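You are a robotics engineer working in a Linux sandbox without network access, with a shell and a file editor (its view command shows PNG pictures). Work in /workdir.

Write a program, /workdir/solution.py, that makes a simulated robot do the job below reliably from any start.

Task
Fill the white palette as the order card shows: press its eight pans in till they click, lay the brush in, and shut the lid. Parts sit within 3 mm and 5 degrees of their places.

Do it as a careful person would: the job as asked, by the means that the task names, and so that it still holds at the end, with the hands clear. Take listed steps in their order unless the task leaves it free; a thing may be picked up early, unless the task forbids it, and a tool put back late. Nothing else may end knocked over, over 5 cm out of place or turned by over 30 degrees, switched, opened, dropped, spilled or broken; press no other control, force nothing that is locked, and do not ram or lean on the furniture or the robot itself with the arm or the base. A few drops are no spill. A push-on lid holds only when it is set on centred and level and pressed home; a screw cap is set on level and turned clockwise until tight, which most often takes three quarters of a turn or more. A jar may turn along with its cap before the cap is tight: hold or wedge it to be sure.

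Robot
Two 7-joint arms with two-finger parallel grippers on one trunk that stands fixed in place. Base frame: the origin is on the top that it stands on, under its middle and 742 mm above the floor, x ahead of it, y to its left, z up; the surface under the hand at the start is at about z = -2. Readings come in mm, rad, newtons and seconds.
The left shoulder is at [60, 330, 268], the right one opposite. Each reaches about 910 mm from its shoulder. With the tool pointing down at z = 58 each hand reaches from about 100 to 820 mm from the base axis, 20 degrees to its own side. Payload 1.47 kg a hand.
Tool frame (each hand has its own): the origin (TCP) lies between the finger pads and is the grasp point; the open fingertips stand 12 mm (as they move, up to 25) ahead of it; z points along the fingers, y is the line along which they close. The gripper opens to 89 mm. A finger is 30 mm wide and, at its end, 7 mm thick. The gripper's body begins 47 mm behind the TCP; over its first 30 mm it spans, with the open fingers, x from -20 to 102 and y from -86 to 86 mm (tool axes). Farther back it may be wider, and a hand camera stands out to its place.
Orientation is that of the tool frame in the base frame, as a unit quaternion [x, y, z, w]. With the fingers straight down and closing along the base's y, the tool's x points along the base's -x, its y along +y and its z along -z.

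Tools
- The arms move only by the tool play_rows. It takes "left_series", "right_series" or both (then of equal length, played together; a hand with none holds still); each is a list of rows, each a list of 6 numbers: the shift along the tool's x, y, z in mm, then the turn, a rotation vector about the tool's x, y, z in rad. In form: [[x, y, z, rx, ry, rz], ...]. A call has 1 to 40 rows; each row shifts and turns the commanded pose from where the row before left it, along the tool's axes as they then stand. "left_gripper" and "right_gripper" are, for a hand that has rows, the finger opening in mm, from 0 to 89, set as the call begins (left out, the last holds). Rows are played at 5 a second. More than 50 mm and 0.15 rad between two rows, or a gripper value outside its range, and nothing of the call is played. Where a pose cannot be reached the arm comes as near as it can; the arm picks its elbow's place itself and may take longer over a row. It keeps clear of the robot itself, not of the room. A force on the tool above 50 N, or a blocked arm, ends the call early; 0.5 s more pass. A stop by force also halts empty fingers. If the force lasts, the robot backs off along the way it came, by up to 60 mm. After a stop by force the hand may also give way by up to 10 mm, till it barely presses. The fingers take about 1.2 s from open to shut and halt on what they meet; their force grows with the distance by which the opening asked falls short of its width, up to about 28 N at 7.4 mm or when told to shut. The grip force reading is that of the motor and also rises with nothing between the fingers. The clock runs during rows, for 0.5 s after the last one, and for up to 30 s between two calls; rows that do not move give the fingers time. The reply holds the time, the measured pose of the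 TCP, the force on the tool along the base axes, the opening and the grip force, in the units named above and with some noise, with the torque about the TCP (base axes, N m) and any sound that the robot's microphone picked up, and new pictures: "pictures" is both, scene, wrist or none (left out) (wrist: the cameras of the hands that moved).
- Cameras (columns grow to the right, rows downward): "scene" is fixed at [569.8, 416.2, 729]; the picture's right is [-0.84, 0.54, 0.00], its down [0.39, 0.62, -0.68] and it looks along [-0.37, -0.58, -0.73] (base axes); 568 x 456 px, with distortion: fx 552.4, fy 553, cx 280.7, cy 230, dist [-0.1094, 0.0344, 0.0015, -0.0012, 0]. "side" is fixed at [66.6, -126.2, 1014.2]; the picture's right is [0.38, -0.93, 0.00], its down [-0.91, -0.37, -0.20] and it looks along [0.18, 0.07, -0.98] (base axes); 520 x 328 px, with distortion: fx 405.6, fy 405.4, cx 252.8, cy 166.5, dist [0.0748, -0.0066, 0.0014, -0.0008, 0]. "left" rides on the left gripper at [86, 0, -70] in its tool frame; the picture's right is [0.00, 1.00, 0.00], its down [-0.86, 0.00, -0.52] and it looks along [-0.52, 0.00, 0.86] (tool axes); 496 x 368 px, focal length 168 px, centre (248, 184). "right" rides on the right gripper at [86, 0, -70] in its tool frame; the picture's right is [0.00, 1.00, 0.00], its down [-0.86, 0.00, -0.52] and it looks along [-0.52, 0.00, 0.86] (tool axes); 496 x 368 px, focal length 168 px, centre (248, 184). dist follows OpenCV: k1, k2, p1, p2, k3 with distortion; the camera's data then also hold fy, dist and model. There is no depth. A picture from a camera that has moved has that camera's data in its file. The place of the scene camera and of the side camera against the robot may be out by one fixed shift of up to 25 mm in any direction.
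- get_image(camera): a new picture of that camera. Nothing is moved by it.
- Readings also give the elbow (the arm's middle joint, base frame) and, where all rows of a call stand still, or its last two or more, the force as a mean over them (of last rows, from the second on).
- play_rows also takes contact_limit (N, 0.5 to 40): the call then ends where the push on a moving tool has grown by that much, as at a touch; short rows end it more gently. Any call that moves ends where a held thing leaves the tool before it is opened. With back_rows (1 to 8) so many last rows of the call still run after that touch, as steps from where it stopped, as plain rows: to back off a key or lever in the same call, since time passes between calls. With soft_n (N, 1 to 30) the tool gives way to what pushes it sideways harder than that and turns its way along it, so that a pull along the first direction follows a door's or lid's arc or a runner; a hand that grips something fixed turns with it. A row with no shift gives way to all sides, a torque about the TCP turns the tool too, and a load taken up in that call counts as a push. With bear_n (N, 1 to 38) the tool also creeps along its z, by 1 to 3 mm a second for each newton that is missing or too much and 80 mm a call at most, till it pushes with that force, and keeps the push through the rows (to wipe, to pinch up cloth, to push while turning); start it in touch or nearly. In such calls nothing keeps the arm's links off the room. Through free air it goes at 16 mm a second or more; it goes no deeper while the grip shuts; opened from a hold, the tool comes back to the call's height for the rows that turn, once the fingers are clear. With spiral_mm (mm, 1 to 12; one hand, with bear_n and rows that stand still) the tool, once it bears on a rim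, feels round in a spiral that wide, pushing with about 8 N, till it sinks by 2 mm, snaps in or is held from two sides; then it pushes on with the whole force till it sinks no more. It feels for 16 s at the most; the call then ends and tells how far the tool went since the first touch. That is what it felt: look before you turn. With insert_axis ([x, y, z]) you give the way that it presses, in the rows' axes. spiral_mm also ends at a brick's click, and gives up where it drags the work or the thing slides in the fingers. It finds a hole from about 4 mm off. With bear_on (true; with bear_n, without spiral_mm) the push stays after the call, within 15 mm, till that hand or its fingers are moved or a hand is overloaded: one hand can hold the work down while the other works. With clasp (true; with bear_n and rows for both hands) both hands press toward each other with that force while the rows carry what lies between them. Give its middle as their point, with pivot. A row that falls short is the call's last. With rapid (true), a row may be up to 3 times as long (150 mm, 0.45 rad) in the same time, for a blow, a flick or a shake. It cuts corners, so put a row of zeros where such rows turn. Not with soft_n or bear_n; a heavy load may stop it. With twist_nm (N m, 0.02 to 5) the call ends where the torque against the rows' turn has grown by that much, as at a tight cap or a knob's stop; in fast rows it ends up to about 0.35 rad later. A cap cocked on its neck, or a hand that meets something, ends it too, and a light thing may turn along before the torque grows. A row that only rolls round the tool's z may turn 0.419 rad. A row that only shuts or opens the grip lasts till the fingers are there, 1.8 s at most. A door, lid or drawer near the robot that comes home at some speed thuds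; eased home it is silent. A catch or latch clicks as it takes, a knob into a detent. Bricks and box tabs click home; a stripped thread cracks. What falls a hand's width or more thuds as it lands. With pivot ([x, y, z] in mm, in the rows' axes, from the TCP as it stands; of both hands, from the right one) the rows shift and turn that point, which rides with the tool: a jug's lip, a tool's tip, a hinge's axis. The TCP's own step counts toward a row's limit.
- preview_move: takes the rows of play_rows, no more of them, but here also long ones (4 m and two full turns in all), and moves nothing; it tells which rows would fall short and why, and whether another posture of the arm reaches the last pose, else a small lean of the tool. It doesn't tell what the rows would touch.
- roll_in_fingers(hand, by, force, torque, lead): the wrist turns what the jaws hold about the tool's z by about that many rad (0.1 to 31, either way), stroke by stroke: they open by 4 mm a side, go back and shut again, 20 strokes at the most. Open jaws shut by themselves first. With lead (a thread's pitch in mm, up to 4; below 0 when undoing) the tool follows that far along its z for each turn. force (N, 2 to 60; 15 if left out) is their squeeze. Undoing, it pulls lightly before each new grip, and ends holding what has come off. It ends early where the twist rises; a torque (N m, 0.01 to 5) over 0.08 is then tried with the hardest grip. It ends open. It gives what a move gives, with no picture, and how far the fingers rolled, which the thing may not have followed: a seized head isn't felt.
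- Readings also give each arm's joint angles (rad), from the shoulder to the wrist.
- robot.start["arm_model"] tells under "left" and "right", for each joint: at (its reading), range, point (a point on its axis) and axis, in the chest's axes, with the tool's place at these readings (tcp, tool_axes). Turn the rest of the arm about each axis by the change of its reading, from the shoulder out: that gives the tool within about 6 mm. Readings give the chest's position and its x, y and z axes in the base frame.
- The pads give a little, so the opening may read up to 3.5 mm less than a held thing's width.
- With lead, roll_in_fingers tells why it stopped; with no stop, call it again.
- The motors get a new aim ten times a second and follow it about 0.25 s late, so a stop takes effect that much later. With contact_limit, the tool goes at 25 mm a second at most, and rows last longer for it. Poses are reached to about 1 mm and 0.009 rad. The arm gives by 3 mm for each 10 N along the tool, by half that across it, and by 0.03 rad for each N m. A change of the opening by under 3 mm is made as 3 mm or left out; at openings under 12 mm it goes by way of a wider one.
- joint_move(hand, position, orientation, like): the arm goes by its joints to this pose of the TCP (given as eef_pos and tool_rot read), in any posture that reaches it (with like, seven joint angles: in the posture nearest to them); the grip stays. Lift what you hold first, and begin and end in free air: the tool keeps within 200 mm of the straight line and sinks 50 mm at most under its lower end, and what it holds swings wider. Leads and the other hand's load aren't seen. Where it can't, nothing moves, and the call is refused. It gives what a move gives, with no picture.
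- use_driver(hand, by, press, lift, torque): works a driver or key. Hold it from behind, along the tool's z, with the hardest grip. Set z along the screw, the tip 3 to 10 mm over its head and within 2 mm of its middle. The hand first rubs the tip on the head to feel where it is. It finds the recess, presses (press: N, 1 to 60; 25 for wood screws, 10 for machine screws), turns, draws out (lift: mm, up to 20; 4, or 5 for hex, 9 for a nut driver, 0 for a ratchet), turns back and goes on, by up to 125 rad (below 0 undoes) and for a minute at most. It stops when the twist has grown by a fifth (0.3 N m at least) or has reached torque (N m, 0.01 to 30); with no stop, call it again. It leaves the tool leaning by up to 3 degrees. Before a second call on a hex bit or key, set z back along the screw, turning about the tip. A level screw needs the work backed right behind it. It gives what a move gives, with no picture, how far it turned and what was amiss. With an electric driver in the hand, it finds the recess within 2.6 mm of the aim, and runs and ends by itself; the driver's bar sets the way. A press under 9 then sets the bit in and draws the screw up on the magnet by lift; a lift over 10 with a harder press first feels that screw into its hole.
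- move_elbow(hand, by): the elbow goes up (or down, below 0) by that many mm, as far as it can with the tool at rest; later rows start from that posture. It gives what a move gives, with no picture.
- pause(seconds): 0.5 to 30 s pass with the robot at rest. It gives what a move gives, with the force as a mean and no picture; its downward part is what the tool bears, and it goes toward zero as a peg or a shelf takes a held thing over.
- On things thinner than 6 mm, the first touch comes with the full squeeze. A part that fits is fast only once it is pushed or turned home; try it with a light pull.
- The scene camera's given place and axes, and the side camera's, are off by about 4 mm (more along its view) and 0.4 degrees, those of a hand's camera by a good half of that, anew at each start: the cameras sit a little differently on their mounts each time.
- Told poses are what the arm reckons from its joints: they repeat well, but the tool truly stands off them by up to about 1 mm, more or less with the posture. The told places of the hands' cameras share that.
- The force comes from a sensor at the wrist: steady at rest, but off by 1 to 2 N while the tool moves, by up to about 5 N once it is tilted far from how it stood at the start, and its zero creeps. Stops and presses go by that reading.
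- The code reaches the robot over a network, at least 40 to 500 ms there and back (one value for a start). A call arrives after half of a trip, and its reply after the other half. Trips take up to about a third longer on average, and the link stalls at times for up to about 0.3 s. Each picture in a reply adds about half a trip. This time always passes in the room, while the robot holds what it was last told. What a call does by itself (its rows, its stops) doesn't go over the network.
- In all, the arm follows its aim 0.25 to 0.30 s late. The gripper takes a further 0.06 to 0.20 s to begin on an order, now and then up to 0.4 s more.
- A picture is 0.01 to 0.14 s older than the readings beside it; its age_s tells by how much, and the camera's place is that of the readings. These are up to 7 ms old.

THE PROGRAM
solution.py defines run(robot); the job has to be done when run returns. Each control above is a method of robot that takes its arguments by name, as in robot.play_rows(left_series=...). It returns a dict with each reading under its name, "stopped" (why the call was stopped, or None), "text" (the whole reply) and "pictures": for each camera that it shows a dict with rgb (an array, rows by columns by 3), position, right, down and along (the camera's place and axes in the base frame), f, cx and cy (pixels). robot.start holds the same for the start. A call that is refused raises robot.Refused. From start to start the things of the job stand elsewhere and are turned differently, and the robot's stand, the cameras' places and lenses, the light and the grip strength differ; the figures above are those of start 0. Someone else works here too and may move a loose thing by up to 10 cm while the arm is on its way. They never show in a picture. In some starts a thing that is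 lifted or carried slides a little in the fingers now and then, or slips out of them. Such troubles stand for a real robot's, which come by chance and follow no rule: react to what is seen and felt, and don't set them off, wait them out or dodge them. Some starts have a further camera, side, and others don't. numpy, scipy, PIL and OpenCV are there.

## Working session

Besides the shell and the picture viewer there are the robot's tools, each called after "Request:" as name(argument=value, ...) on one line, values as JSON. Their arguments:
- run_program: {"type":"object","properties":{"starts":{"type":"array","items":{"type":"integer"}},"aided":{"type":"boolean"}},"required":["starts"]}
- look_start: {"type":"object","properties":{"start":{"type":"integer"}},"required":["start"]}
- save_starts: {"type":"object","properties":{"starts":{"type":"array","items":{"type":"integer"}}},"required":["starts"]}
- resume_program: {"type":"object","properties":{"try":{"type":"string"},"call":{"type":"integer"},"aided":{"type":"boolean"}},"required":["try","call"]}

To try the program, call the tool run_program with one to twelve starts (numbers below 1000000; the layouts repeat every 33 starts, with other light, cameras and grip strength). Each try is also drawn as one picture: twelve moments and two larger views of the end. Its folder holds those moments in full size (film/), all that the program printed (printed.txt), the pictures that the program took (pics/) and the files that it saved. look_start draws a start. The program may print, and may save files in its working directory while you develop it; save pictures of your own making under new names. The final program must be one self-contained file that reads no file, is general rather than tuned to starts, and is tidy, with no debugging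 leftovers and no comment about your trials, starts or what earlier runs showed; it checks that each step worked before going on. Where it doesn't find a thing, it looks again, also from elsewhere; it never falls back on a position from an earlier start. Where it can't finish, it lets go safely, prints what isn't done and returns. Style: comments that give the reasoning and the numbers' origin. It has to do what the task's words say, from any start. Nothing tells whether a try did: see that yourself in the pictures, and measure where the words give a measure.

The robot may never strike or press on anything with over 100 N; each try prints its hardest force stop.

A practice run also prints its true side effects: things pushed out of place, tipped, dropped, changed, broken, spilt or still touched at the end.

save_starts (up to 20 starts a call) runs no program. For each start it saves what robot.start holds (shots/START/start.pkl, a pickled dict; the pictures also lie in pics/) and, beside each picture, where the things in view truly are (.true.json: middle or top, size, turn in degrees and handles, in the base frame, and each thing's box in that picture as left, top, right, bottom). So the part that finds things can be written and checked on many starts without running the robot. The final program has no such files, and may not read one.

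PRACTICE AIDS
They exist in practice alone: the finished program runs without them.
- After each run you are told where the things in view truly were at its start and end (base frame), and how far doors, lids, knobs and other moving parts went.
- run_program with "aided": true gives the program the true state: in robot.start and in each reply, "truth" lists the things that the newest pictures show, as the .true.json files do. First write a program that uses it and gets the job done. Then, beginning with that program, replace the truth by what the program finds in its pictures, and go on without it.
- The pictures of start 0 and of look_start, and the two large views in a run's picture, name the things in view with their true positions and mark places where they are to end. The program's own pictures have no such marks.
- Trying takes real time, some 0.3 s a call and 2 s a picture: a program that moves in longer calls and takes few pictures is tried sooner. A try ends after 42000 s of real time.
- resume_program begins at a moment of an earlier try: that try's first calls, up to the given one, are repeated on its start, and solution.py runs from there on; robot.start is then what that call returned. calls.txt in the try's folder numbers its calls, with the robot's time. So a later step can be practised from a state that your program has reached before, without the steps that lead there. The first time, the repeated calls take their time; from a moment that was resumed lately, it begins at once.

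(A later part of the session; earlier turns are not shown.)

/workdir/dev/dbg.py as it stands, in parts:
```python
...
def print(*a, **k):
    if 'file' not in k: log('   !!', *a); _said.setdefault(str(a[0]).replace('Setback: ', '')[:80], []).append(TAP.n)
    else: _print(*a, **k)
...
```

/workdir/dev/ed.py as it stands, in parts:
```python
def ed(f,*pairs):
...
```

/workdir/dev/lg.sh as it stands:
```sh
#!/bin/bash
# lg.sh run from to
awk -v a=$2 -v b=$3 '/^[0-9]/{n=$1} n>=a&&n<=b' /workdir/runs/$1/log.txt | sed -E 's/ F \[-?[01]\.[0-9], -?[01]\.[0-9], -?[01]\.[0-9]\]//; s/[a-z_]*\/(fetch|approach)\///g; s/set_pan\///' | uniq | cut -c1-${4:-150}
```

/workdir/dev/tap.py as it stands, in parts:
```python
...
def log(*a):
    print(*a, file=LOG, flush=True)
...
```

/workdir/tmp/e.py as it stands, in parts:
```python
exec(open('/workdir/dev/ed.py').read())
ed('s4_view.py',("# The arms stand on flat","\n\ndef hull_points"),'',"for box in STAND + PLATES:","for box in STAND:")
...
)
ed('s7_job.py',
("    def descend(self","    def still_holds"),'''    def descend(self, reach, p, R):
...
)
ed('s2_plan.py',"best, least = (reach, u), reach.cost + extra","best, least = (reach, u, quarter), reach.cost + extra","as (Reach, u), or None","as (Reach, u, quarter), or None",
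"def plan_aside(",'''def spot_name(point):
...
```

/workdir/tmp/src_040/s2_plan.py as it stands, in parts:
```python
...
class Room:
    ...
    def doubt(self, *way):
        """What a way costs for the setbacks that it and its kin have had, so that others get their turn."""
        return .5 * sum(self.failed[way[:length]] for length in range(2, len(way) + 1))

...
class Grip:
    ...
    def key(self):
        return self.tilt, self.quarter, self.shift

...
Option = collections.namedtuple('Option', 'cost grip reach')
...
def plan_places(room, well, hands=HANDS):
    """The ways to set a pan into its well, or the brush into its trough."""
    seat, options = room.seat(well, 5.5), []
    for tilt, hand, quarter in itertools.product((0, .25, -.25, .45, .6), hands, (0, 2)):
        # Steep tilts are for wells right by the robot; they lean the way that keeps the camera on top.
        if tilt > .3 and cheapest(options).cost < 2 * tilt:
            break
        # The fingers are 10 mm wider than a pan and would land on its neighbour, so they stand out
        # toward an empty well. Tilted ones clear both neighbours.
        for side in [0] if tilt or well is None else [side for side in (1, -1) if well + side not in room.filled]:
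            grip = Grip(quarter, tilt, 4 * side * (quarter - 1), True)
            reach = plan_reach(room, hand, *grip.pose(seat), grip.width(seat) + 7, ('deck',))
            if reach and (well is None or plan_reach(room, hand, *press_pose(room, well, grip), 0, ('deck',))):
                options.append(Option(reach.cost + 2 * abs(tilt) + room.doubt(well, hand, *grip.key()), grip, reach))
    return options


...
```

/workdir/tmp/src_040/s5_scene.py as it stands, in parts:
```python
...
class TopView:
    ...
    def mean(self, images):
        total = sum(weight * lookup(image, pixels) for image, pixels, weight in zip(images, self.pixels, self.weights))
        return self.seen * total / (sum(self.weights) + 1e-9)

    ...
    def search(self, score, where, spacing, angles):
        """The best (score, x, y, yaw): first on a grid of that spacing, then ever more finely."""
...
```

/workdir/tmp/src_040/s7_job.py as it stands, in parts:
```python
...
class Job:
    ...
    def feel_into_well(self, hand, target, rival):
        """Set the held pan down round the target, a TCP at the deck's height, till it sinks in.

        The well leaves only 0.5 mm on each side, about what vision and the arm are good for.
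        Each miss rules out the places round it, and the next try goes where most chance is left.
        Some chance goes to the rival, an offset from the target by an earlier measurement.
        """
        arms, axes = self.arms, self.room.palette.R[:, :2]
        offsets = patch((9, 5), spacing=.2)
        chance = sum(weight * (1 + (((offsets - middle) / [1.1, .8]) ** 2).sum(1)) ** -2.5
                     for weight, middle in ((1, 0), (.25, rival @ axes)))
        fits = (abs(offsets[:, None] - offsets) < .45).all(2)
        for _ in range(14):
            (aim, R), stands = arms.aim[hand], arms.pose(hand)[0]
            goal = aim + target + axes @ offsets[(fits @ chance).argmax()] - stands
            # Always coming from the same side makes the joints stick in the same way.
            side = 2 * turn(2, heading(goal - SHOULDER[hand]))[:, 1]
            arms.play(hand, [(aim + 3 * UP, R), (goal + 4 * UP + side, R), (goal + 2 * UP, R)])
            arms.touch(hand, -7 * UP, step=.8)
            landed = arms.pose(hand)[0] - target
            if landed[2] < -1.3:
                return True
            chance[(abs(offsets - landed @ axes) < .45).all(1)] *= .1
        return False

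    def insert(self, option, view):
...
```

```bash
cd /workdir && cat dev/dbg.py | head -120; ls runs | tail -30; grep -h -i -E "feel|landed" runs/041_start225/log.txt | head -20 | cut -c1-200
```

```text
# ---- development logging (wraps the real functions; changes no behaviour)
import traceback
TAP = None
def _true(name):
    return TAP.T.get({'brush': 'double brush', 'stand': 'brush stand'}.get(name, name + ' eyeshadow pan'))
def _err(name, b):
    t = _true(name)
    if not t: return '%s' % b.p.round(0)
    return '%s err %s %.0fdeg tilt %s' % (b.p.round(0), (-b.local(np.array(t['centre']))).round(1), np.degrees(wrap(b.yaw - np.radians(t['yaw']), np.pi)), t.get('tilt'))
def _wrap(owner, name, after):
    f = getattr(owner, name) if owner else globals()[name]
    def g(*a, **k):
        t = _time.process_time(); r = f(*a, **k)
        try: after(r, _time.process_time() - t, *a, **k)
        except Exception as e: log('   # log error', name, repr(e))
        return r
    g.__code__ = g.__code__.replace(co_name='do')
    setattr(owner, name, g) if owner else globals().__setitem__(name, g)
def _opt(o): return 'none' if o.reach is None else 'c%.2f %s q%d t%.2f s%d %s open%d' % (o.cost, o.reach.hand[0], o.grip.quarter, o.grip.tilt, o.grip.shift, 'final' if o.grip.final else 'ASIDE', o.reach.opening)
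_wrap(None, 'plan_fetch', lambda r, t, room, n, w: log('   # plan', n, _opt(r[0]), 'lid %.0f' % np.degrees(r[1]), '%.1fs' % t))
_wrap(None, 'plan_aside', lambda r, t, *a: log('   # aside', _opt(r), r.reach and r.reach.p.round(), '%.1fs' % t))
_wrap(None, 'plan_lid', lambda r, t, room, a: log('   # lidplan %.0f' % np.degrees(a), r and (r[0].hand, round(float(r[0].cost),2), r[1], r[0].R[:, 2].round(2)), '%.1fs' % t))
_wrap(None, 'find_lid_angle', lambda r, t, *a: log('   # lid seen %.0f' % np.degrees(r), TAP.T.get('refill palette lid', {}).get('now')))
def _held(r, t, v, b, *a): log('   # held', JOB.held.name, 'shift %.2f' % b.local(r.p)[0], _err(JOB.held.name, r)); TAP.shots[-1]['held'] = (JOB.held.name, b.p, b.R, r.p)
_wrap(None, 'find_held_pan', _held); _wrap(None, 'measure_brush', lambda r, t, v, b: _held(r, t, v, b) if JOB.held else log('   # laid', JOB.room.seat(None).local(r.p).round(1), _err('brush', r)))
def _pal(r, t, views, room, p, hidden=(), *a):
    l = TAP.T.get('refill palette lid')
    log('   # palette', *(r and (r.p.round(2), float(round(np.degrees(r.yaw), 2)), 'moved', p.local(r.p).round(2), 'err', l and (HINGE - r.local(np.array(l['pivot']))).round(1)) or [None]))
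    TAP.shots[-1]['pal'] = (p.p, p.R, set(room.filled), room.lid_angle, [(b.p, b.R, b.size) for b in hidden])
_wrap(None, 'fit_palette', _pal)
_last = {}
def _not(r, t, s, *a):
    o = []
    for n, b in s.room.things.items():
        old = _last.get(n); tr = _true(n)
        if old is None or np.linalg.norm((old[0].p - b.p)[:2]) > 5 or old[1] != s.trust[n]:
            o.append('%s:%d:%s' % (n, s.trust[n], '%.0f' % np.linalg.norm((b.p - tr['centre'])[:2]) if tr else b.p[:2].round()))
        _last[n] = b, s.trust[n]
    if o: log('   # notice', *o)
_wrap(Eyes, 'notice', _not)
_wrap(Job, 'press_pan', lambda r, t, s, *a: log('   # pressed to %.1f' % r, s.arms.heard))
_wrap(Eyes, 'brush_on_deck', lambda r, t, s, v: log('   # on deck', r and (_err('brush', r), s.room.palette.local(r.p).round(1))))
def _dr(r, t, V, room, n, lo, hi, hid):
    log('   # dropped', n, len(V), 'views score %.2f' % r[0], r[1].size, _err(n, r[1]), 'pal', room.palette.local(r[1].p).round(), '%.1fs' % t)
    TAP.shots[-1]['drop'] = (n, len(V), lo, hi, [(b.p, b.R, b.size) for b in hid], set(room.filled), room.palette.p, room.palette.R, room.lid_angle, dict(JOB.eyes.offset), dict(JOB.eyes.table_colour))
_wrap(None, 'find_dropped_pan', _dr)
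_wrap(None, 'faces_forward', lambda r, t, *a: log('   # forward', r))
_wrap(Job, 'feel_into_well', lambda r, t, s, h, tg, rv: log('   # feel', s.held.name, r, 'tries', sum('feel_into' in x and 'touch' in x for x in TAP.tags[-1 - TAP.tags[::-1].index(next(x for x in TAP.tags[::-1] if 'feel_into' not in x)):]), 'at tool xyz', ((s.arms.pose(h)[0] - tg) @ pointing_down(heading(s.arms.pose(h)[1][:, 0]))).round(2), 'target', tg.round(2)))
_init = Job.__init__
def _i(s, r):
    global JOB
    _init(s, r); JOB = s
Job.__init__ = _i
_print = print
_said = {}
def print(*a, **k):
    if 'file' not in k: log('   !!', *a); _said.setdefault(str(a[0]).replace('Setback: ', '')[:80], []).append(TAP.n)
    else: _print(*a, **k)
_run = run
def run(robot):
    global TAP
    TAP = Tap(robot)
    try: _run(TAP)
    except Exception: _print(traceback.format_exc()[-900:])
    finally: TAP.dump()
    _print(*['%s %s;' % (k, v[:4] + ['..%d' % len(v)] * (len(v) > 4)) for k, v in _said.items()])
    _print('time', TAP.last['time'], 'cpu %.0f' % _time.process_time())
034_start207
034_start209
035_start207
036_start207
037_start207
038_start201
038_start207
038_start209
039_start210
039_start211
039_start212
039_start213
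039_start214
039_start215
039_start216
039_start217
040_start214
040_start218
040_start219
040_start220
040_start221
040_start222
040_start223
040_start224
041_start214
041_start221
041_start223
041_start225
041_start226
041_start227
39 69.5 fill/set_pan/insert/feel_into_well l [307.5, 167.7, 36.9] F [-0.2, -0.2, -0.1] w 34.0
40 71.8 fill/set_pan/insert/feel_into_well/touch l [307.8, 167.4, 32.0] F [-0.1, -0.1, 1.0] w 34.0 TOUCH
   # feel teal True tries 1 at tool xyz [-0.07  0.1   2.6 ] target [307.89 167.48  34.6 ]
87 146.5 fill/set_pan/insert/feel_into_well l [294.0, 170.7, 38.8] F [-0.1, -0.2, 0.2] w 34.0
88 148.4 fill/set_pan/insert/feel_into_well/touch l [293.6, 170.5, 36.6] F [-0.2, -0.4, 0.5] w 34.0 TOUCH
89 149.7 fill/set_pan/insert/feel_into_well l [295.1, 170.6, 39.1] F [0.3, -0.6, 0.2] w 34.0
90 150.9 fill/set_pan/insert/feel_into_well/touch l [295.1, 170.1, 38.6] F [0.1, -0.6, -0.1] w 34.0 TOUCH
91 152.2 fill/set_pan/insert/feel_into_well l [294.8, 170.9, 38.9] F [0.2, -0.2, 0.6] w 34.0
92 153.5 fill/set_pan/insert/feel_into_well/touch l [294.6, 171.0, 38.7] F [0.1, -0.1, 0.2] w 34.0 TOUCH
93 154.8 fill/set_pan/insert/feel_into_well l [293.9, 170.6, 39.4] F [0.4, 1.6, 1.3] w 34.0
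94 156.2 fill/set_pan/insert/feel_into_well/touch l [294.0, 170.7, 38.4] F [0.0, 0.2, 0.4] w 34.0 TOUCH
95 157.4 fill/set_pan/insert/feel_into_well l [294.2, 169.7, 39.6] F [-0.4, 1.1, 1.1] w 34.0
96 158.9 fill/set_pan/insert/feel_into_well/touch l [294.6, 170.1, 38.6] F [0.0, 0.6, 0.3] w 34.0 TOUCH
97 160.2 fill/set_pan/insert/feel_into_well l [292.8, 170.1, 39.0] F [0.2, -1.0, 0.9] w 34.0
98 161.6 fill/set_pan/insert/feel_into_well/touch l [292.6, 170.2, 38.6] F [0.2, -0.4, 0.5] w 34.0 TOUCH
99 162.8 fill/set_pan/insert/feel_into_well l [292.9, 171.2, 39.2] F [0.3, -0.4, 0.7] w 34.0
100 164.1 fill/set_pan/insert/feel_into_well/touch l [292.7, 170.9, 38.7] F [0.3, -0.8, 0.1] w 34.0 TOUCH
101 165.4 fill/set_pan/insert/feel_into_well l [291.3, 171.4, 39.3] F [0.1, -0.4, 0.0] w 34.0
102 166.5 fill/set_pan/insert/feel_into_well/touch l [291.4, 171.6, 38.9] F [0.3, 0.5, -0.4] w 34.0 TOUCH
103 167.8 fill/set_pan/insert/feel_into_well l [293.0, 170.5, 42.1] F [-4.6, 2.3, 10.2] w 34.0
```

```bash
cd /workdir && cat > dev/fs.py <<'E'
import re,sys,glob,collections,numpy as np
st=collections.defaultdict(list)
for f in sorted(sum([glob.glob(f'runs/{p}*/log.txt') for p in sys.argv[1:]],[])):
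    tilt=None; zs=[]
    for l in open(f):
        m=re.search(r'# plan \w+ c[\d.]+ \w q\d t(-?[\d.]+) s-?\d+ final',l)
        if m: tilt=float(m[1])
        m=re.search(r'feel_into_well/touch \w \[([-\d.]+), ([-\d.]+), ([-\d.]+)\]',l)
        if m: zs.append(float(m[3]))
        m=re.search(r'# feel (\w+) (\w+) tries (\d+) at tool xyz \[(.*?)\] target \[(.*?)\]',l)
        if m:
            tz=float(m[5].split()[2]); d=np.array(zs)-tz; at=[float(x) for x in m[4].split()]
            st[tilt].append((int(m[3]),m[2]=='True',*at))
            if d.max()>.9 or m[2]!='True': print(f[5:17],m[1],tilt,m[2],d.round(1))
            zs=[]
for t,v in sorted(st.items()):
    v=np.array(v,float); ok=v[v[:,1]>0]
    print(t,len(v),'mean tries %.1f'%v[:,0].mean(),'fails',int((v[:,1]==0).sum()),'x %.2f±%.2f y %.2f±%.2f'%(ok[:,2].mean(),ok[:,2].std(),ok[:,3].mean(),ok[:,3].std()))
E
python dev/fs.py 03 04
```

```text
031_start175 black 0.0 False [-1.1  0.9  1.   0.7  1.4  1.1 -1.2  0.3  1.7  1.1  1.5  1.9  1.6  1.4]
032_start189 brown 0.0 True [ 1.4  1.1 -1.4]
032_start195 teal 0.0 True [ 0.8  0.7  0.   1.   1.9  1.3  0.8 -1.8]
033_start192 purple 0.0 True [-1.  -0.4  1.9 -0.8  1.4  2.2 -1.   2.1 -0.5  1.8 -1.6]
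034_start201 teal 0.0 False [3.7 3.3 3.8 1.8 3.6 2.  3.8 1.9 2.2 3.  0.9 2.1 2.2 3. ]
034_start201 orange 0.0 True [-1.   1.4 -1.6]
039_start215 purple -0.25 False [ 0.2  0.  -0.1 -0.2 -0.7  0.1  0.1  0.1  0.   0.  -0.2  0.   0.   0.1]
040_start214 brown 0.0 True [ 1.8 -2.6]
041_start225 brown -0.25 False [-0.4  1.6  1.7  1.4  1.6  1.6  1.7  1.9  5.1  4.6  2.2  3.9  5.1  5. ]
041_start225 white 0.0 False [-0.1 -0.9  0.  -1.1 -0.1 -1.2  0.1 -0.8 -0.6 -0.2 -0.1 -1.2  0.  -0.2]
-0.25 55 mean tries 2.1 fails 2 x -0.09±0.63 y 0.04±0.37
0.0 392 mean tries 1.4 fails 3 x -0.14±0.39 y -0.07±0.31
0.25 21 mean tries 1.1 fails 0 x -0.20±0.35 y 0.06±0.34
0.6 1 mean tries 1.0 fails 0 x -0.15±0.00 y -0.04±0.00
```

```bash
cd /workdir && python - <<'E'
exec(open('/workdir/dev/ed.py').read())
ed('s7_job.py', """                return True
            chance[(abs""", """                return True
            if landed[2] > 2.5:  # it has turned in the fingers or stands on a neighbour
                break
            chance[(abs""")
ed('s2_plan.py', """                options.append(Option(reach.cost + 2 * abs(tilt) + room.doubt(well, hand, *grip.key()), grip, reach))
    return options""", """                # Below zero, the camera sees the pan at a flat angle and measures it less well.
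                extra = 2 * abs(tilt) + .3 * (tilt < 0) + room.doubt(well, hand, *grip.key())
                options.append(Option(reach.cost + extra, grip, reach))
    return options""")
E
dev/mk.sh; awk 'length>120' src/*
```

```text
2289 solution.py
```

Request:
run_program(starts=[228,229,230,231,232,233,234,235])

```text
start 228: the program ran to its end; ended at 742 s after 384 calls; force stops 0; side effects: none; picture: runs/042_start228/film.png
truly, at the start (base frame, mm): refill palette middle [286.0, -88.0, -1.0], turned 88.0 degrees; double brush middle [371.0, -269.0, -1.0], turned 93.0 degrees; white eyeshadow pan middle [292.0, -363.0, -2.0], turned -21.0 degrees; pink eyeshadow pan middle [100.0, 157.0, -2.0], turned 33.0 degrees; gold eyeshadow pan middle [82.0, 77.0, -2.0], turned -13.0 degrees; orange eyeshadow pan middle [242.0, -234.0, -2.0], turned 107.0 degrees; teal eyeshadow pan middle [396.0, 82.0, -2.0], turned 171.0 degrees; brown eyeshadow pan middle [417.0, -514.0, -2.0], turned 108.0 degrees; purple eyeshadow pan middle [237.0, -357.0, -2.0], turned -145.0 degrees; black eyeshadow pan middle [96.0, 13.0, -2.0], turned -58.0 degrees; carton of brushes middle [618.0, -496.0, 38.0], turned -71.0 degrees; brush stand middle [326.0, -424.0, 0.0], turned 8.0 degrees; order card middle [625.0, -18.0, 125.0], turned -79.0 degrees; refill palette lid middle [206.0, -85.0, 35.0], turned to 125.8 degrees (shut 0.0, open 135.0); green eyeshadow pan middle [336.0, -312.0, -2.0], turned -80.0 degrees; blue eyeshadow pan middle [213.0, 75.0, -2.0], turned -83.0 degrees
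truly, at the end (base frame, mm): refill palette middle [287.0, -88.0, -1.0], turned 88.0 degrees; double brush middle [264.0, -86.0, 3.0], turned 88.0 degrees; white eyeshadow pan middle [306.0, -173.0, 2.0], turned 88.0 degrees; pink eyeshadow pan middle [307.0, -149.0, 2.0], turned -92.0 degrees; gold eyeshadow pan middle [308.0, -125.0, 2.0], turned -92.0 degrees; orange eyeshadow pan middle [309.0, -101.0, 2.0], turned -92.0 degrees; teal eyeshadow pan middle [310.0, -77.0, 2.0], turned -92.0 degrees; brown eyeshadow pan middle [311.0, -53.0, 2.0], turned 88.0 degrees; purple eyeshadow pan middle [312.0, -29.0, 2.0], turned 88.0 degrees; black eyeshadow pan middle [313.0, -5.0, 2.0], turned 88.0 degrees
truly, parts that move: refill palette lid turns from 0 (shut) to 135 (open) degrees: 125.8 at the start, -0 to 134.6 on the way, -0 at the end
the brown pan has slid in the fingers [34]; The palette is filled and shut. [384];
time 741.3 cpu 32

start 229: the program ran to its end; ended at 716 s after 378 calls; force stops 0; side effects: none; picture: runs/042_start229/film.png
truly, at the start (base frame, mm): refill palette middle [319.0, -146.0, 6.0], turned -174.0 degrees; double brush middle [398.0, -480.0, 6.0], turned -13.0 degrees; white eyeshadow pan middle [248.0, -289.0, 5.0], turned -80.0 degrees; pink eyeshadow pan middle [250.0, 21.0, 5.0], turned -180.0 degrees; gold eyeshadow pan middle [82.0, 184.0, 5.0], turned 62.0 degrees; orange eyeshadow pan middle [208.0, -487.0, 5.0], turned -33.0 degrees; teal eyeshadow pan middle [188.0, -28.0, 5.0], turned 28.0 degrees; brown eyeshadow pan middle [415.0, -243.0, 5.0], turned 0.0 degrees; purple eyeshadow pan middle [349.0, -258.0, 5.0], turned 123.0 degrees; black eyeshadow pan middle [92.0, 69.0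, 5.0], turned 7.0 degrees; brush stand middle [307.0, -428.0, 7.0], turned 5.0 degrees; carton of brushes middle [596.0, -511.0, 45.0], turned -74.0 degrees; order card middle [620.0, -64.0, 133.0], turned -83.0 degrees; green eyeshadow pan middle [321.0, -316.0, 5.0], turned -83.0 degrees; blue eyeshadow pan middle [214.0, 75.0, 5.0], turned -86.0 degrees; refill palette lid middle [328.0, -226.0, 43.0], turned to 125.8 degrees (shut 0.0, open 135.0)
truly, at the end (base frame, mm): refill palette middle [320.0, -144.0, 6.0], turned -174.0 degrees; double brush middle [321.0, -167.0, 10.0], turned 6.0 degrees; white eyeshadow pan middle [401.0, -113.0, 9.0], turned 6.0 degrees; pink eyeshadow pan middle [377.0, -115.0, 9.0], turned -174.0 degrees; gold eyeshadow pan middle [353.0, -118.0, 9.0], turned 6.0 degrees; orange eyeshadow pan middle [329.0, -121.0, 9.0], turned -174.0 degrees; teal eyeshadow pan middle [305.0, -123.0, 9.0], turned 6.0 degrees; brown eyeshadow pan middle [281.0, -126.0, 9.0], turned 7.0 degrees; purple eyeshadow pan middle [258.0, -128.0, 9.0], turned -174.0 degrees; black eyeshadow pan middle [234.0, -131.0, 9.0], turned 6.0 degrees; blotter cup middle [176.0, 886.0, 45.0], turned -65.0 degrees
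truly, parts that move: refill palette lid turns from 0 (shut) to 135 (open) degrees: 125.8 at the start, -0 to 129.7 on the way, -0 at the end
the way down is no longer free [168]; The palette is filled and shut. [376];
time 715.7 cpu 39

start 230: the program ran to its end; ended at 749 s after 413 calls; force stops 0; side effects: none; picture: runs/042_start230/film.png
truly, at the start (base frame, mm): refill palette middle [292.0, -114.0, 1.0], turned 153.0 degrees; double brush middle [304.0, -673.0, 1.0], turned -176.0 degrees; white eyeshadow pan middle [65.0, -572.0, 0.0], turned -87.0 degrees; pink eyeshadow pan middle [210.0, 132.0, 0.0], turned -105.0 degrees; gold eyeshadow pan middle [232.0, -342.0, 0.0], turned 171.0 degrees; orange eyeshadow pan middle [59.0, -416.0, 0.0], turned 78.0 degrees; teal eyeshadow pan middle [105.0, -31.0, 0.0], turned 73.0 degrees; brown eyeshadow pan middle [121.0, -444.0, 0.0], turned 152.0 degrees; purple eyeshadow pan middle [318.0, -340.0, 0.0], turned 106.0 degrees; black eyeshadow pan middle [239.0, 66.0, 0.0], turned 160.0 degrees; order card middle [558.0, -217.0, 128.0], turned -86.0 degrees; carton of empty palettes middle [456.0, 233.0, 50.0], turned -90.0 degrees; brush stand middle [222.0, -585.0, 3.0], turned 4.0 degrees; refill palette lid middle [255.0, -185.0, 38.0], turned to 125.8 degrees (shut 0.0, open 135.0); green eyeshadow pan middle [239.0, -474.0, 0.0], turned -84.0 degrees
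truly, at the end (base frame, mm): refill palette middle [292.0, -114.0, 1.0], turned 153.0 degrees; double brush middle [283.0, -134.0, 5.0], turned 153.0 degrees; white eyeshadow pan middle [377.0, -132.0, 5.0], turned 153.0 degrees; pink eyeshadow pan middle [356.0, -121.0, 5.0], turned -27.0 degrees; gold eyeshadow pan middle [334.0, -110.0, 5.0], turned -27.0 degrees; orange eyeshadow pan middle [313.0, -99.0, 5.0], turned -27.0 degrees; teal eyeshadow pan middle [292.0, -88.0, 5.0], turned -27.0 degrees; brown eyeshadow pan middle [270.0, -77.0, 5.0], turned 153.0 degrees; purple eyeshadow pan middle [249.0, -67.0, 5.0], turned -27.0 degrees; black eyeshadow pan middle [227.0, -56.0, 5.0], turned 154.0 degrees; blotter cup middle [126.0, 731.0, 40.0], turned -66.0 degrees; brush stand middle [222.0, -585.0, 3.0], turned 4.0 degrees; tester bottle middle [124.0, 1197.0, 37.0], turned -78.0 degrees
truly, parts that move: refill palette lid turns from 0 (shut) to 135 (open) degrees: 125.8 at the start, -0 to 132.9 on the way, -0 at the end
The palette is filled and shut. [413];
time 748.5 cpu 42

start 231: the program ran to its end; ended at 729 s after 399 calls; force stops 0; side effects: none; picture: runs/042_start231/film.png
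truly, at the start (base frame, mm): refill palette middle [289.0, -228.0, 6.0], turned -176.0 degrees; double brush middle [52.0, -118.0, 6.0], turned 77.0 degrees; white eyeshadow pan middle [226.0, -122.0, 5.0], turned -5.0 degrees; pink eyeshadow pan middle [88.0, -3.0, 5.0], turned 3.0 degrees; gold eyeshadow pan middle [231.0, -19.0, 5.0], turned 76.0 degrees; orange eyeshadow pan middle [134.0, -131.0, 5.0], turned 146.0 degrees; teal eyeshadow pan middle [348.0, 65.0, 5.0], turned -42.0 degrees; brown eyeshadow pan middle [172.0, -47.0, 5.0], turned 2.0 degrees; purple eyeshadow pan middle [126.0, -236.0, 5.0], turned 33.0 degrees; black eyeshadow pan middle [117.0, 221.0, 5.0], turned 49.0 degrees; order card middle [581.0, -80.0, 132.0], turned -85.0 degrees; refill palette lid middle [295.0, -309.0, 42.0], turned to 125.8 degrees (shut 0.0, open 135.0); carton of brushes middle [494.0, -601.0, 45.0], turned -84.0 degrees; green eyeshadow pan middle [257.0, -361.0, 5.0], turned -93.0 degrees; brush stand middle [223.0, -469.0, 7.0], turned -5.0 degrees; blue eyeshadow pan middle [220.0, 43.0, 5.0], turned -96.0 degrees
truly, at the end (base frame, mm): refill palette middle [289.0, -230.0, 6.0], turned -176.0 degrees; double brush middle [291.0, -252.0, 10.0], turned -176.0 degrees; white eyeshadow pan middle [371.0, -201.0, 9.0], turned 4.0 degrees; pink eyeshadow pan middle [347.0, -203.0, 9.0], turned 4.0 degrees; gold eyeshadow pan middle [323.0, -205.0, 9.0], turned 4.0 degrees; orange eyeshadow pan middle [299.0, -206.0, 9.0], turned -176.0 degrees; teal eyeshadow pan middle [275.0, -208.0, 9.0], turned 4.0 degrees; brown eyeshadow pan middle [251.0, -210.0, 9.0], turned -176.0 degrees; purple eyeshadow pan middle [227.0, -212.0, 9.0], turned -176.0 degrees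; black eyeshadow pan middle [203.0, -214.0, 9.0], turned 4.0 degrees
truly, parts that move: refill palette lid turns from 0 (shut) to 135 (open) degrees: 125.8 at the start, -0 to 133.6 on the way, -0 at the end
The palette is filled and shut. [399];
time 728.4 cpu 38

start 232: the program ran to its end; ended at 579 s after 366 calls; force stops 0; side effects: none; picture: runs/042_start232/film.png
truly, at the start (base frame, mm): refill palette middle [349.0, -101.0, 5.0], turned 171.0 degrees; double brush middle [419.0, -581.0, 6.0], turned 156.0 degrees; white eyeshadow pan middle [284.0, -431.0, 4.0], turned -86.0 degrees; pink eyeshadow pan middle [97.0, -7.0, 4.0], turned 3.0 degrees; gold eyeshadow pan middle [254.0, 120.0, 4.0], turned 57.0 degrees; orange eyeshadow pan middle [215.0, -463.0, 4.0], turned 147.0 degrees; teal eyeshadow pan middle [317.0, 47.0, 4.0], turned 117.0 degrees; brown eyeshadow pan middle [140.0, -178.0, 4.0], turned 92.0 degrees; purple eyeshadow pan middle [196.0, -260.0, 4.0], turned 172.0 degrees; black eyeshadow pan middle [196.0, -74.0, 4.0], turned 45.0 degrees; green eyeshadow pan middle [334.0, -401.0, 4.0], turned -82.0 degrees; brush stand middle [345.0, -545.0, 6.0], turned 7.0 degrees; carton of brushes middle [610.0, -594.0, 44.0], turned -73.0 degrees; refill palette lid middle [336.0, -181.0, 42.0], turned to 125.8 degrees (shut 0.0, open 135.0); carton of empty palettes middle [528.0, 312.0, 54.0], turned -88.0 degrees; order card middle [632.0, -211.0, 132.0], turned -80.0 degrees
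truly, at the end (base frame, mm): refill palette middle [349.0, -102.0, 5.0], turned 171.0 degrees; double brush middle [346.0, -124.0, 9.0], turned -9.0 degrees; white eyeshadow pan middle [436.0, -93.0, 8.0], turned -9.0 degrees; pink eyeshadow pan middle [412.0, -89.0, 8.0], turned -9.0 degrees; gold eyeshadow pan middle [388.0, -85.0, 8.0], turned -9.0 degrees; orange eyeshadow pan middle [365.0, -82.0, 8.0], turned -9.0 degrees; teal eyeshadow pan middle [341.0, -78.0, 8.0], turned 171.0 degrees; brown eyeshadow pan middle [317.0, -74.0, 8.0], turned -9.0 degrees; purple eyeshadow pan middle [293.0, -71.0, 8.0], turned 171.0 degrees; black eyeshadow pan middle [270.0, -67.0, 8.0], turned -9.0 degrees
truly, parts that move: refill palette lid turns from 0 (shut) to 135 (open) degrees: 125.8 at the start, -0 to 134 on the way, -0 at the end
The palette is filled and shut. [366];
time 579.2 cpu 30

start 233: the program ran to its end; ended at 945 s after 544 calls; force stops 0; side effects: none; picture: runs/042_start233/film.png
truly, at the start (base frame, mm): refill palette middle [307.0, -30.0, 6.0], turned 85.0 degrees; double brush middle [117.0, -213.0, 6.0], turned -34.0 degrees; white eyeshadow pan middle [89.0, 14.0, 5.0], turned -123.0 degrees; pink eyeshadow pan middle [162.0, 57.0, 5.0], turned -22.0 degrees; gold eyeshadow pan middle [309.0, 231.0, 5.0], turned 86.0 degrees; orange eyeshadow pan middle [201.0, -316.0, 5.0], turned 35.0 degrees; teal eyeshadow pan middle [357.0, 177.0, 5.0], turned 150.0 degrees; brown eyeshadow pan middle [272.0, -224.0, 5.0], turned 61.0 degrees; purple eyeshadow pan middle [213.0, -139.0, 5.0], turned 40.0 degrees; black eyeshadow pan middle [182.0, -86.0, 5.0], turned 44.0 degrees; order card middle [603.0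, -16.0, 132.0], turned -79.0 degrees; refill palette lid middle [227.0, -23.0, 42.0], turned to 125.8 degrees (shut 0.0, open 135.0); carton of empty palettes middle [458.0, 452.0, 55.0], turned -85.0 degrees; green eyeshadow pan middle [190.0, -197.0, 5.0], turned -84.0 degrees; brush stand middle [299.0, -384.0, 7.0], turned 9.0 degrees; carton of brushes middle [593.0, -448.0, 45.0], turned -70.0 degrees
truly, at the end (base frame, mm): refill palette middle [308.0, -31.0, 6.0], turned 85.0 degrees; double brush middle [286.0, -30.0, 10.0], turned -95.0 degrees; white eyeshadow pan middle [324.0, -117.0, 9.0], turned -95.0 degrees; pink eyeshadow pan middle [326.0, -93.0, 9.0], turned 85.0 degrees; gold eyeshadow pan middle [328.0, -69.0, 9.0], turned 85.0 degrees; orange eyeshadow pan middle [330.0, -45.0, 9.0], turned 85.0 degrees; teal eyeshadow pan middle [332.0, -21.0, 9.0], turned -95.0 degrees; brown eyeshadow pan middle [334.0, 3.0, 9.0], turned 85.0 degrees; purple eyeshadow pan middle [336.0, 27.0, 9.0], turned 85.0 degrees; black eyeshadow pan middle [338.0, 51.0, 9.0], turned 85.0 degrees; blotter cup middle [83.0, 918.0, 45.0], turned -61.0 degrees; carton of blotters middle [390.0, 805.0, 50.0], turned -90.0 degrees
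truly, parts that move: refill palette lid turns from 0 (shut) to 135 (open) degrees: 125.8 at the start, -0 to 135 on the way, -0 at the end
stopped (left hand): the held thing left the tool; the commanded pose is now the [115, 246]; stopped in row 4 (right hand): the held thing left the tool; the commanded pose  [184]; stopped (right hand): the held thing left the tool; the commanded pose is now th [494]; The palette is filled and shut. [544];
time 945.4 cpu 75

start 234: the program ran to its end; ended at 686 s after 413 calls; force stops 0; side effects: none; picture: runs/042_start234/film.png
truly, at the start (base frame, mm): refill palette middle [322.0, -35.0, -1.0], turned -57.0 degrees; double brush middle [305.0, -228.0, -1.0], turned -174.0 degrees; white eyeshadow pan middle [201.0, 118.0, -2.0], turned 21.0 degrees; pink eyeshadow pan middle [330.0, 188.0, -2.0], turned 172.0 degrees; gold eyeshadow pan middle [137.0, 210.0, -2.0], turned 142.0 degrees; orange eyeshadow pan middle [159.0, -89.0, -2.0], turned -122.0 degrees; teal eyeshadow pan middle [244.0, 352.0, -2.0], turned 154.0 degrees; brown eyeshadow pan middle [100.0, -11.0, -2.0], turned 56.0 degrees; purple eyeshadow pan middle [269.0, 118.0, -2.0], turned 98.0 degrees; black eyeshadow pan middle [319.0, 272.0, -2.0], turned 106.0 degrees; order card middle [581.0, 13.0, 125.0], turned -105.0 degrees; refill palette lid middle [390.0, 8.0, 35.0], turned to 125.8 degrees (shut 0.0, open 135.0); carton of empty palettes middle [652.0, 429.0, 48.0], turned -109.0 degrees; blue eyeshadow pan middle [253.0, 235.0, -2.0], turned -106.0 degrees; green eyeshadow pan middle [217.0, -169.0, -2.0], turned -103.0 degrees
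truly, at the end (base frame, mm): refill palette middle [323.0, -35.0, -1.0], turned -57.0 degrees; double brush middle [342.0, -24.0, 3.0], turned 123.0 degrees; white eyeshadow pan middle [259.0, 24.0, 2.0], turned -57.0 degrees; pink eyeshadow pan middle [271.0, 4.0, 2.0], turned 123.0 degrees; gold eyeshadow pan middle [284.0, -16.0, 2.0], turned -58.0 degrees; orange eyeshadow pan middle [297.0, -37.0, 2.0], turned -58.0 degrees; teal eyeshadow pan middle [310.0, -57.0, 2.0], turned -58.0 degrees; brown eyeshadow pan middle [323.0, -77.0, 2.0], turned -57.0 degrees; purple eyeshadow pan middle [336.0, -97.0, 2.0], turned 123.0 degrees; black eyeshadow pan middle [349.0, -117.0, 2.0], turned -57.0 degrees
truly, parts that move: refill palette lid turns from 0 (shut) to 135 (open) degrees: 125.8 at the start, -0 to 132.4 on the way, -0 at the end
stopped (left hand): the held thing left the tool; the commanded pose is now the [116]; The palette is filled and shut. [413];
time 686.1 cpu 39

start 235: the program ran to its end; ended at 756 s after 415 calls; force stops 0; side effects: none; picture: runs/042_start235/film.png
truly, at the start (base frame, mm): refill palette middle [340.0, -194.0, 1.0], turned 142.0 degrees; double brush middle [419.0, -482.0, 1.0], turned 44.0 degrees; white eyeshadow pan middle [444.0, -399.0, 0.0], turned 55.0 degrees; pink eyeshadow pan middle [288.0, 74.0, 0.0], turned 119.0 degrees; gold eyeshadow pan middle [45.0, -138.0, 0.0], turned -18.0 degrees; orange eyeshadow pan middle [155.0, -225.0, 0.0], turned 149.0 degrees; teal eyeshadow pan middle [88.0, -65.0, 0.0], turned 158.0 degrees; brown eyeshadow pan middle [255.0, -602.0, 0.0], turned 78.0 degrees; purple eyeshadow pan middle [155.0, -461.0, 0.0], turned -95.0 degrees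; black eyeshadow pan middle [162.0, -102.0, 0.0], turned -1.0 degrees; order card middle [584.0, -57.0, 128.0], turned -81.0 degrees; green eyeshadow pan middle [371.0, -438.0, 0.0], turned -76.0 degrees; brush stand middle [415.0, -550.0, 3.0], turned 16.0 degrees; refill palette lid middle [290.0, -257.0, 38.0], turned to 125.8 degrees (shut 0.0, open 135.0); blue eyeshadow pan middle [216.0, -63.0, 0.0], turned -79.0 degrees; carton of brushes middle [668.0, -598.0, 40.0], turned -67.0 degrees
truly, at the end (base frame, mm): refill palette middle [341.0, -194.0, 1.0], turned 142.0 degrees; double brush middle [327.0, -212.0, 5.0], turned -38.0 degrees; white eyeshadow pan middle [421.0, -228.0, 4.0], turned -38.0 degrees; pink eyeshadow pan middle [402.0, -213.0, 4.0], turned 142.0 degrees; gold eyeshadow pan middle [383.0, -198.0, 4.0], turned -38.0 degrees; orange eyeshadow pan middle [364.0, -184.0, 4.0], turned 142.0 degrees; teal eyeshadow pan middle [345.0, -169.0, 4.0], turned 142.0 degrees; brown eyeshadow pan middle [326.0, -154.0, 4.0], turned 142.0 degrees; purple eyeshadow pan middle [307.0, -139.0, 4.0], turned 141.0 degrees; black eyeshadow pan middle [288.0, -125.0, 4.0], turned -38.0 degrees; blotter cup middle [81.0, 737.0, 40.0], turned -58.0 degrees; carton of blotters middle [393.0, 642.0, 45.0], turned -87.0 degrees; tester bottle middle [9.0, 1197.0, 37.0], turned -70.0 degrees
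truly, parts that move: refill palette lid turns from 0 (shut) to 135 (open) degrees: 125.8 at the start, -0 to 129.7 on the way, -0 at the end
the pink pan doesn't go into its well [42]; stopped in row 4 (left hand): the held thing left the tool; the commanded pose i [182]; The palette is filled and shut. [415];
time 756.4 cpu 41
```

```bash
cd /workdir && cp -r src tmp/src_042; dev/lg.sh 042_start235 22 50 170; echo; dev/lg.sh 042_start228 22 36 170; echo;  dev/lg.sh 042_start229 160 172 170; python dev/fs.py 042
```

```text
22 survey/survey/tour get_image r
   # palette [ 339.79 -192.66   -5.34] -217.75 moved [-0.41  0.02 -0.34] err None
   # lid seen 126 None
   # notice brush:2:[ 419. -482.] stand:2:[ 412. -549.] white:2:[ 444. -398.] pink:2:[290.  73.] gold:2:[  45. -137.] orange:2:[ 155. -225.] teal:2:[ 88. -63.] brown:2:[ 
   # plan white c0.14 r q0 t0.00 s-4 final open48 lid 126 0.3s
   # plan pink c0.00 r q0 t0.00 s4 final open48 lid 126 0.3s
   # plan gold c0.30 l q0 t0.00 s-4 final open48 lid 126 0.4s
   # plan orange c3.22 l q3 t-0.25 s5 ASIDE open34 lid 100 1.7s
   # plan teal c2.26 r q2 t-0.25 s0 final open48 lid 126 1.1s
   # plan brown c0.00 r q0 t0.00 s-4 final open48 lid 126 0.3s
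   # plan purple c1.27 r q2 t-0.25 s0 final open48 lid 126 0.7s
   # plan black c0.00 r q2 t0.00 s-4 final open48 lid 126 0.3s
   # plan pink c0.00 r q0 t0.00 s4 final open48 lid 126 0.3s
23 51.3 fill/approach/set_opening r [200.0, -520.0, 249.6] w 48.3
24 53.5 approach/travel/<genexpr>/swing r [422.9, -309.8, 192.9] w 48.3 [ 0.05 -0.31  0.01  2.47 -0.    0.99 -0.18]
25 55.7 approach/travel/<genexpr>/swing r [291.3, 70.1, 62.5] w 48.3 [ 1.    0.24  0.04  2.27 -0.02  0.63 -0.98]
26 fill/lies_as_planned/inspect get_image r
27 57.4 fill/pick/descend r [289.9, 70.7, 62.9] w 48.3
28 60.0 fill/pick/descend/touch r [290.0, 70.6, 27.9] w 48.3
29 62.7 fill/pick/descend/touch r [290.2, 70.5, 18.6] w 48.3 TOUCH
30 63.8 fill/pick r [290.0, 70.3, 23.1] w 48.3
31 65.9 fill/pick/set_opening r [290.1, 70.3, 23.2] w 34.0
32 67.5 fill/pick r [290.0, 70.6, 62.5] w 34.0
33 70.0 et_pan/travel/<genexpr>/swing r [404.3, -214.7, 68.3] w 34.0 [ 0.49 -0.05 -0.17  2.63 -0.02  0.56 -2.14]
34 fill/hover get_image r
   # palette [ 339.24 -193.32   -4.85] -217.95 moved [0.03 0.86 0.49] err None
   # held pink shift 3.40 [ 398. -210.   45.]
35 71.5 fill/insert/descend r [403.7, -220.7, 71.1] w 34.0
36 74.2 fill/insert/descend/touch r [404.2, -220.2, 36.8] w 34.0
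37 75.9 fill/insert/descend/touch r [404.2, -220.2, 33.5] w 34.0 TOUCH
38 fill/insert get_image r
   # palette [ 339.51 -193.41   -4.96] -217.96 moved [-0.26 -0.1  -0.12] err None
   # held pink shift -4.50 [ 402. -218.    8.]
39 78.1 fill/insert/feel_into_well r [402.9, -215.1, 35.9] w 34.0
40 79.6 fill/insert/feel_into_well/touch r [403.2, -215.2, 35.0] w 34.0 TOUCH
41 81.1 fill/insert/feel_into_well r [402.9, -214.1, 36.1] w 34.0
42 82.6 fill/insert/feel_into_well/touch r [402.8, -214.2, 36.1] w 34.0 TOUCH
   # feel pink False tries 2 at tool xyz [ 0.32  0.15 -2.62] target [ 402.96 -214.51   33.48]
   !! Setback: the pink pan doesn't go into its well
43 84.2 recover/back_off r [402.2, -213.6, 75.8] w 34.0
   # aside c0.30 r q0 t0.00 s4 final open44 [381. -50.  23.] 0.5s
44 86.9 er/travel/<genexpr>/swing r [381.3, -51.1, 62.5] w 34.0 [ 0.67  0.14  0.05  2.41 -0.01  0.59 -1.76]
45 88.8 recover/lay_aside/descend r [380.7, -49.6, 62.6] w 34.0
46 91.4 recover/lay_aside/descend/touch r [380.8, -49.5, 28.8] w 34.0
47 93.0 recover/lay_aside/descend/touch r [380.8, -49.5, 27.3] w 34.0 TOUCH
48 94.2 recover/lay_aside/release/set_opening r [380.8, -49.5, 27.3] w 43.9
49 95.6 recover/lay_aside r [380.6, -50.0, 63.5] w 43.9
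   # plan pink c0.30 l q2 t0.00 s-4 final open48 lid 126 0.3s
50 97.2 approach/park/travel/<genexpr>/swing r [392.3, -174.1, 79.6] w 43.9 [ 0.5  -0.07 -0.06  2.6  -0.01  0.61 -1.74]

22 survey/survey/tour get_image r
   # palette [285.39 -87.97  -7.24] 87.75 moved [-0.69 -0.91 -2.24] err None
   # lid seen 125 None
   # notice brush:2:[ 370. -270.] stand:2:[ 324. -415.] white:2:[ 290. -363.] pink:2:[ 98. 157.] gold:2:[79. 76.] orange:2:[ 243. -235.] teal:2:[396.  81.] brown:2:[ 418.
   # plan white c1.35 r q2 t0.00 s4 final open48 lid 125 1.1s
   # plan pink c0.00 r q2 t0.00 s4 final open48 lid 125 0.3s
   # plan gold c1.99 r q3 t-0.25 s-5 ASIDE open34 lid 125 0.9s
   # plan orange c0.30 l q2 t0.00 s-4 final open48 lid 125 0.4s
   # plan teal c0.00 r q0 t0.00 s-4 final open48 lid 125 0.3s
   # plan brown c0.00 r q0 t0.00 s-4 final open48 lid 125 0.3s
   # plan purple c0.30 l q2 t0.00 s-4 final open48 lid 125 0.3s
   # plan black c3.17 r q3 t-0.45 s0 ASIDE open34 lid 125 1.3s
   # plan brown c0.00 r q0 t0.00 s-4 final open48 lid 125 0.3s
23 54.4 fill/approach/set_opening r [200.0, -519.5, 249.6] w 48.0
24 58.8 approach/travel/<genexpr>/swing r [416.6, -511.6, 60.4] w 48.0 [-0.48  0.08  0.    2.5   0.    0.56 -2.3 ]
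25 fill/lies_as_planned/inspect get_image r
26 60.9 fill/pick/descend r [415.6, -510.4, 60.1] w 48.0
27 63.7 fill/pick/descend/touch r [415.7, -510.5, 26.3] w 48.0
28 66.6 fill/pick/descend/touch r [415.8, -510.5, 15.5] w 48.0 TOUCH
29 67.8 fill/pick r [415.9, -510.3, 19.4] w 48.0
30 70.1 fill/pick/set_opening r [415.8, -509.7, 19.5] w 34.4
31 72.0 fill/pick r [415.6, -510.2, 60.7] w 34.4
32 74.5 et_pan/travel/<genexpr>/swing r [402.8, -384.6, 62.8] w 34.4 [-0.15 -0.08 -0.01  2.68 -0.    0.54 -2.39]
33 77.6 et_pan/travel/<genexpr>/swing r [309.2, -49.6, 65.6] w 34.0 [ 0.31 -0.    0.53  2.58  0.01  0.56 -0.7 ]
34 fill/hover get_image r
   # palette [285.44 -87.4   -7.31] 87.61 moved [ 0.57 -0.03 -0.07] err None
   # held brown shift 5.40 [309. -49.  43.]
   !! Setback: the brown pan has slid in the fingers
   # aside c0.30 r q0 t0.00 s-4 final open44 [300. 154.  20.] 0.5s
35 81.0 er/travel/<genexpr>/swing r [301.1, 152.9, 59.8] w 34.0 [ 1.1   0.45  0.01  1.95 -0.    0.74 -0.43]
36 83.0 recover/lay_aside/descend r [300.5, 154.4, 60.1] w 34.0

160 305.1 fill/swing_lid/push_lid r [330.3, -239.1, 141.9] w 0.0
161 fill/swing_lid/check_lid get_image r
   # palette [ 320.06 -145.49    0.64] -173.59 moved [-0.43  0.    0.17] err None
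   # lid seen 101 None
   # plan white c1.12 l q2 t-0.25 s0 final open48 lid 101 0.4s
162 309.1 approach/park/travel/<genexpr>/swing r [363.0, -555.4, 152.6] w 0.0 [-1.33 -0.14  0.7   2.37  0.04  1.01  0.86]
163 312.0 approach/park/travel/<genexpr>/swing r [63.1, -819.5, 239.3] w 0.0 [-2.84  0.21  1.25  1.94  0.05  1.14 -0.04]
164 313.9 fill/approach/set_opening l [63.6, 819.6, 238.8] w 47.5
165 318.8 approach/travel/<genexpr>/swing l [457.4, 423.1, 204.2] w 47.5 [-0.82 -0.13  0.6   2.21  0.02  1.13 -0.06]
166 322.0 approach/travel/<genexpr>/swing l [201.0, 24.9, 228.5] w 47.5 [ 1.11 -0.46  0.02  2.48  0.01  1.12 -0.08]
167 325.2 approach/travel/<genexpr>/swing l [249.0, -298.9, 70.2] w 47.5 [ 1.29  1.21  0.    0.56 -0.03  1.62 -0.1 ]
168 fill/lies_as_planned/inspect get_image l
   !! Setback: the way down is no longer free
   # plan white c1.70 l q2 t0.00 s-4 final open48 lid 101 0.6s
169 328.5 approach/travel/<genexpr>/swing l [249.2, -293.9, 68.5] w 47.5 [ 1.26  0.8   0.02  1.35 -0.02  1.   -0.12]
170 fill/lies_as_planned/inspect get_image l
171 330.3 fill/pick/descend l [248.4, -293.6, 68.1] w 47.5
172 333.0 fill/pick/descend/touch l [248.6, -293.7, 33.6] w 47.5
042_start233 orange 0.0 True [ 1.4 -3. ]
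042_start235 pink 0.0 False [1.5 2.6]
-0.25 6 mean tries 1.2 fails 0 x -0.06±0.30 y -0.10±0.31
0.0 58 mean tries 1.7 fails 1 x -0.13±0.51 y -0.08±0.28
0.25 1 mean tries 1.0 fails 0 x -0.57±0.00 y -0.23±0.00
```

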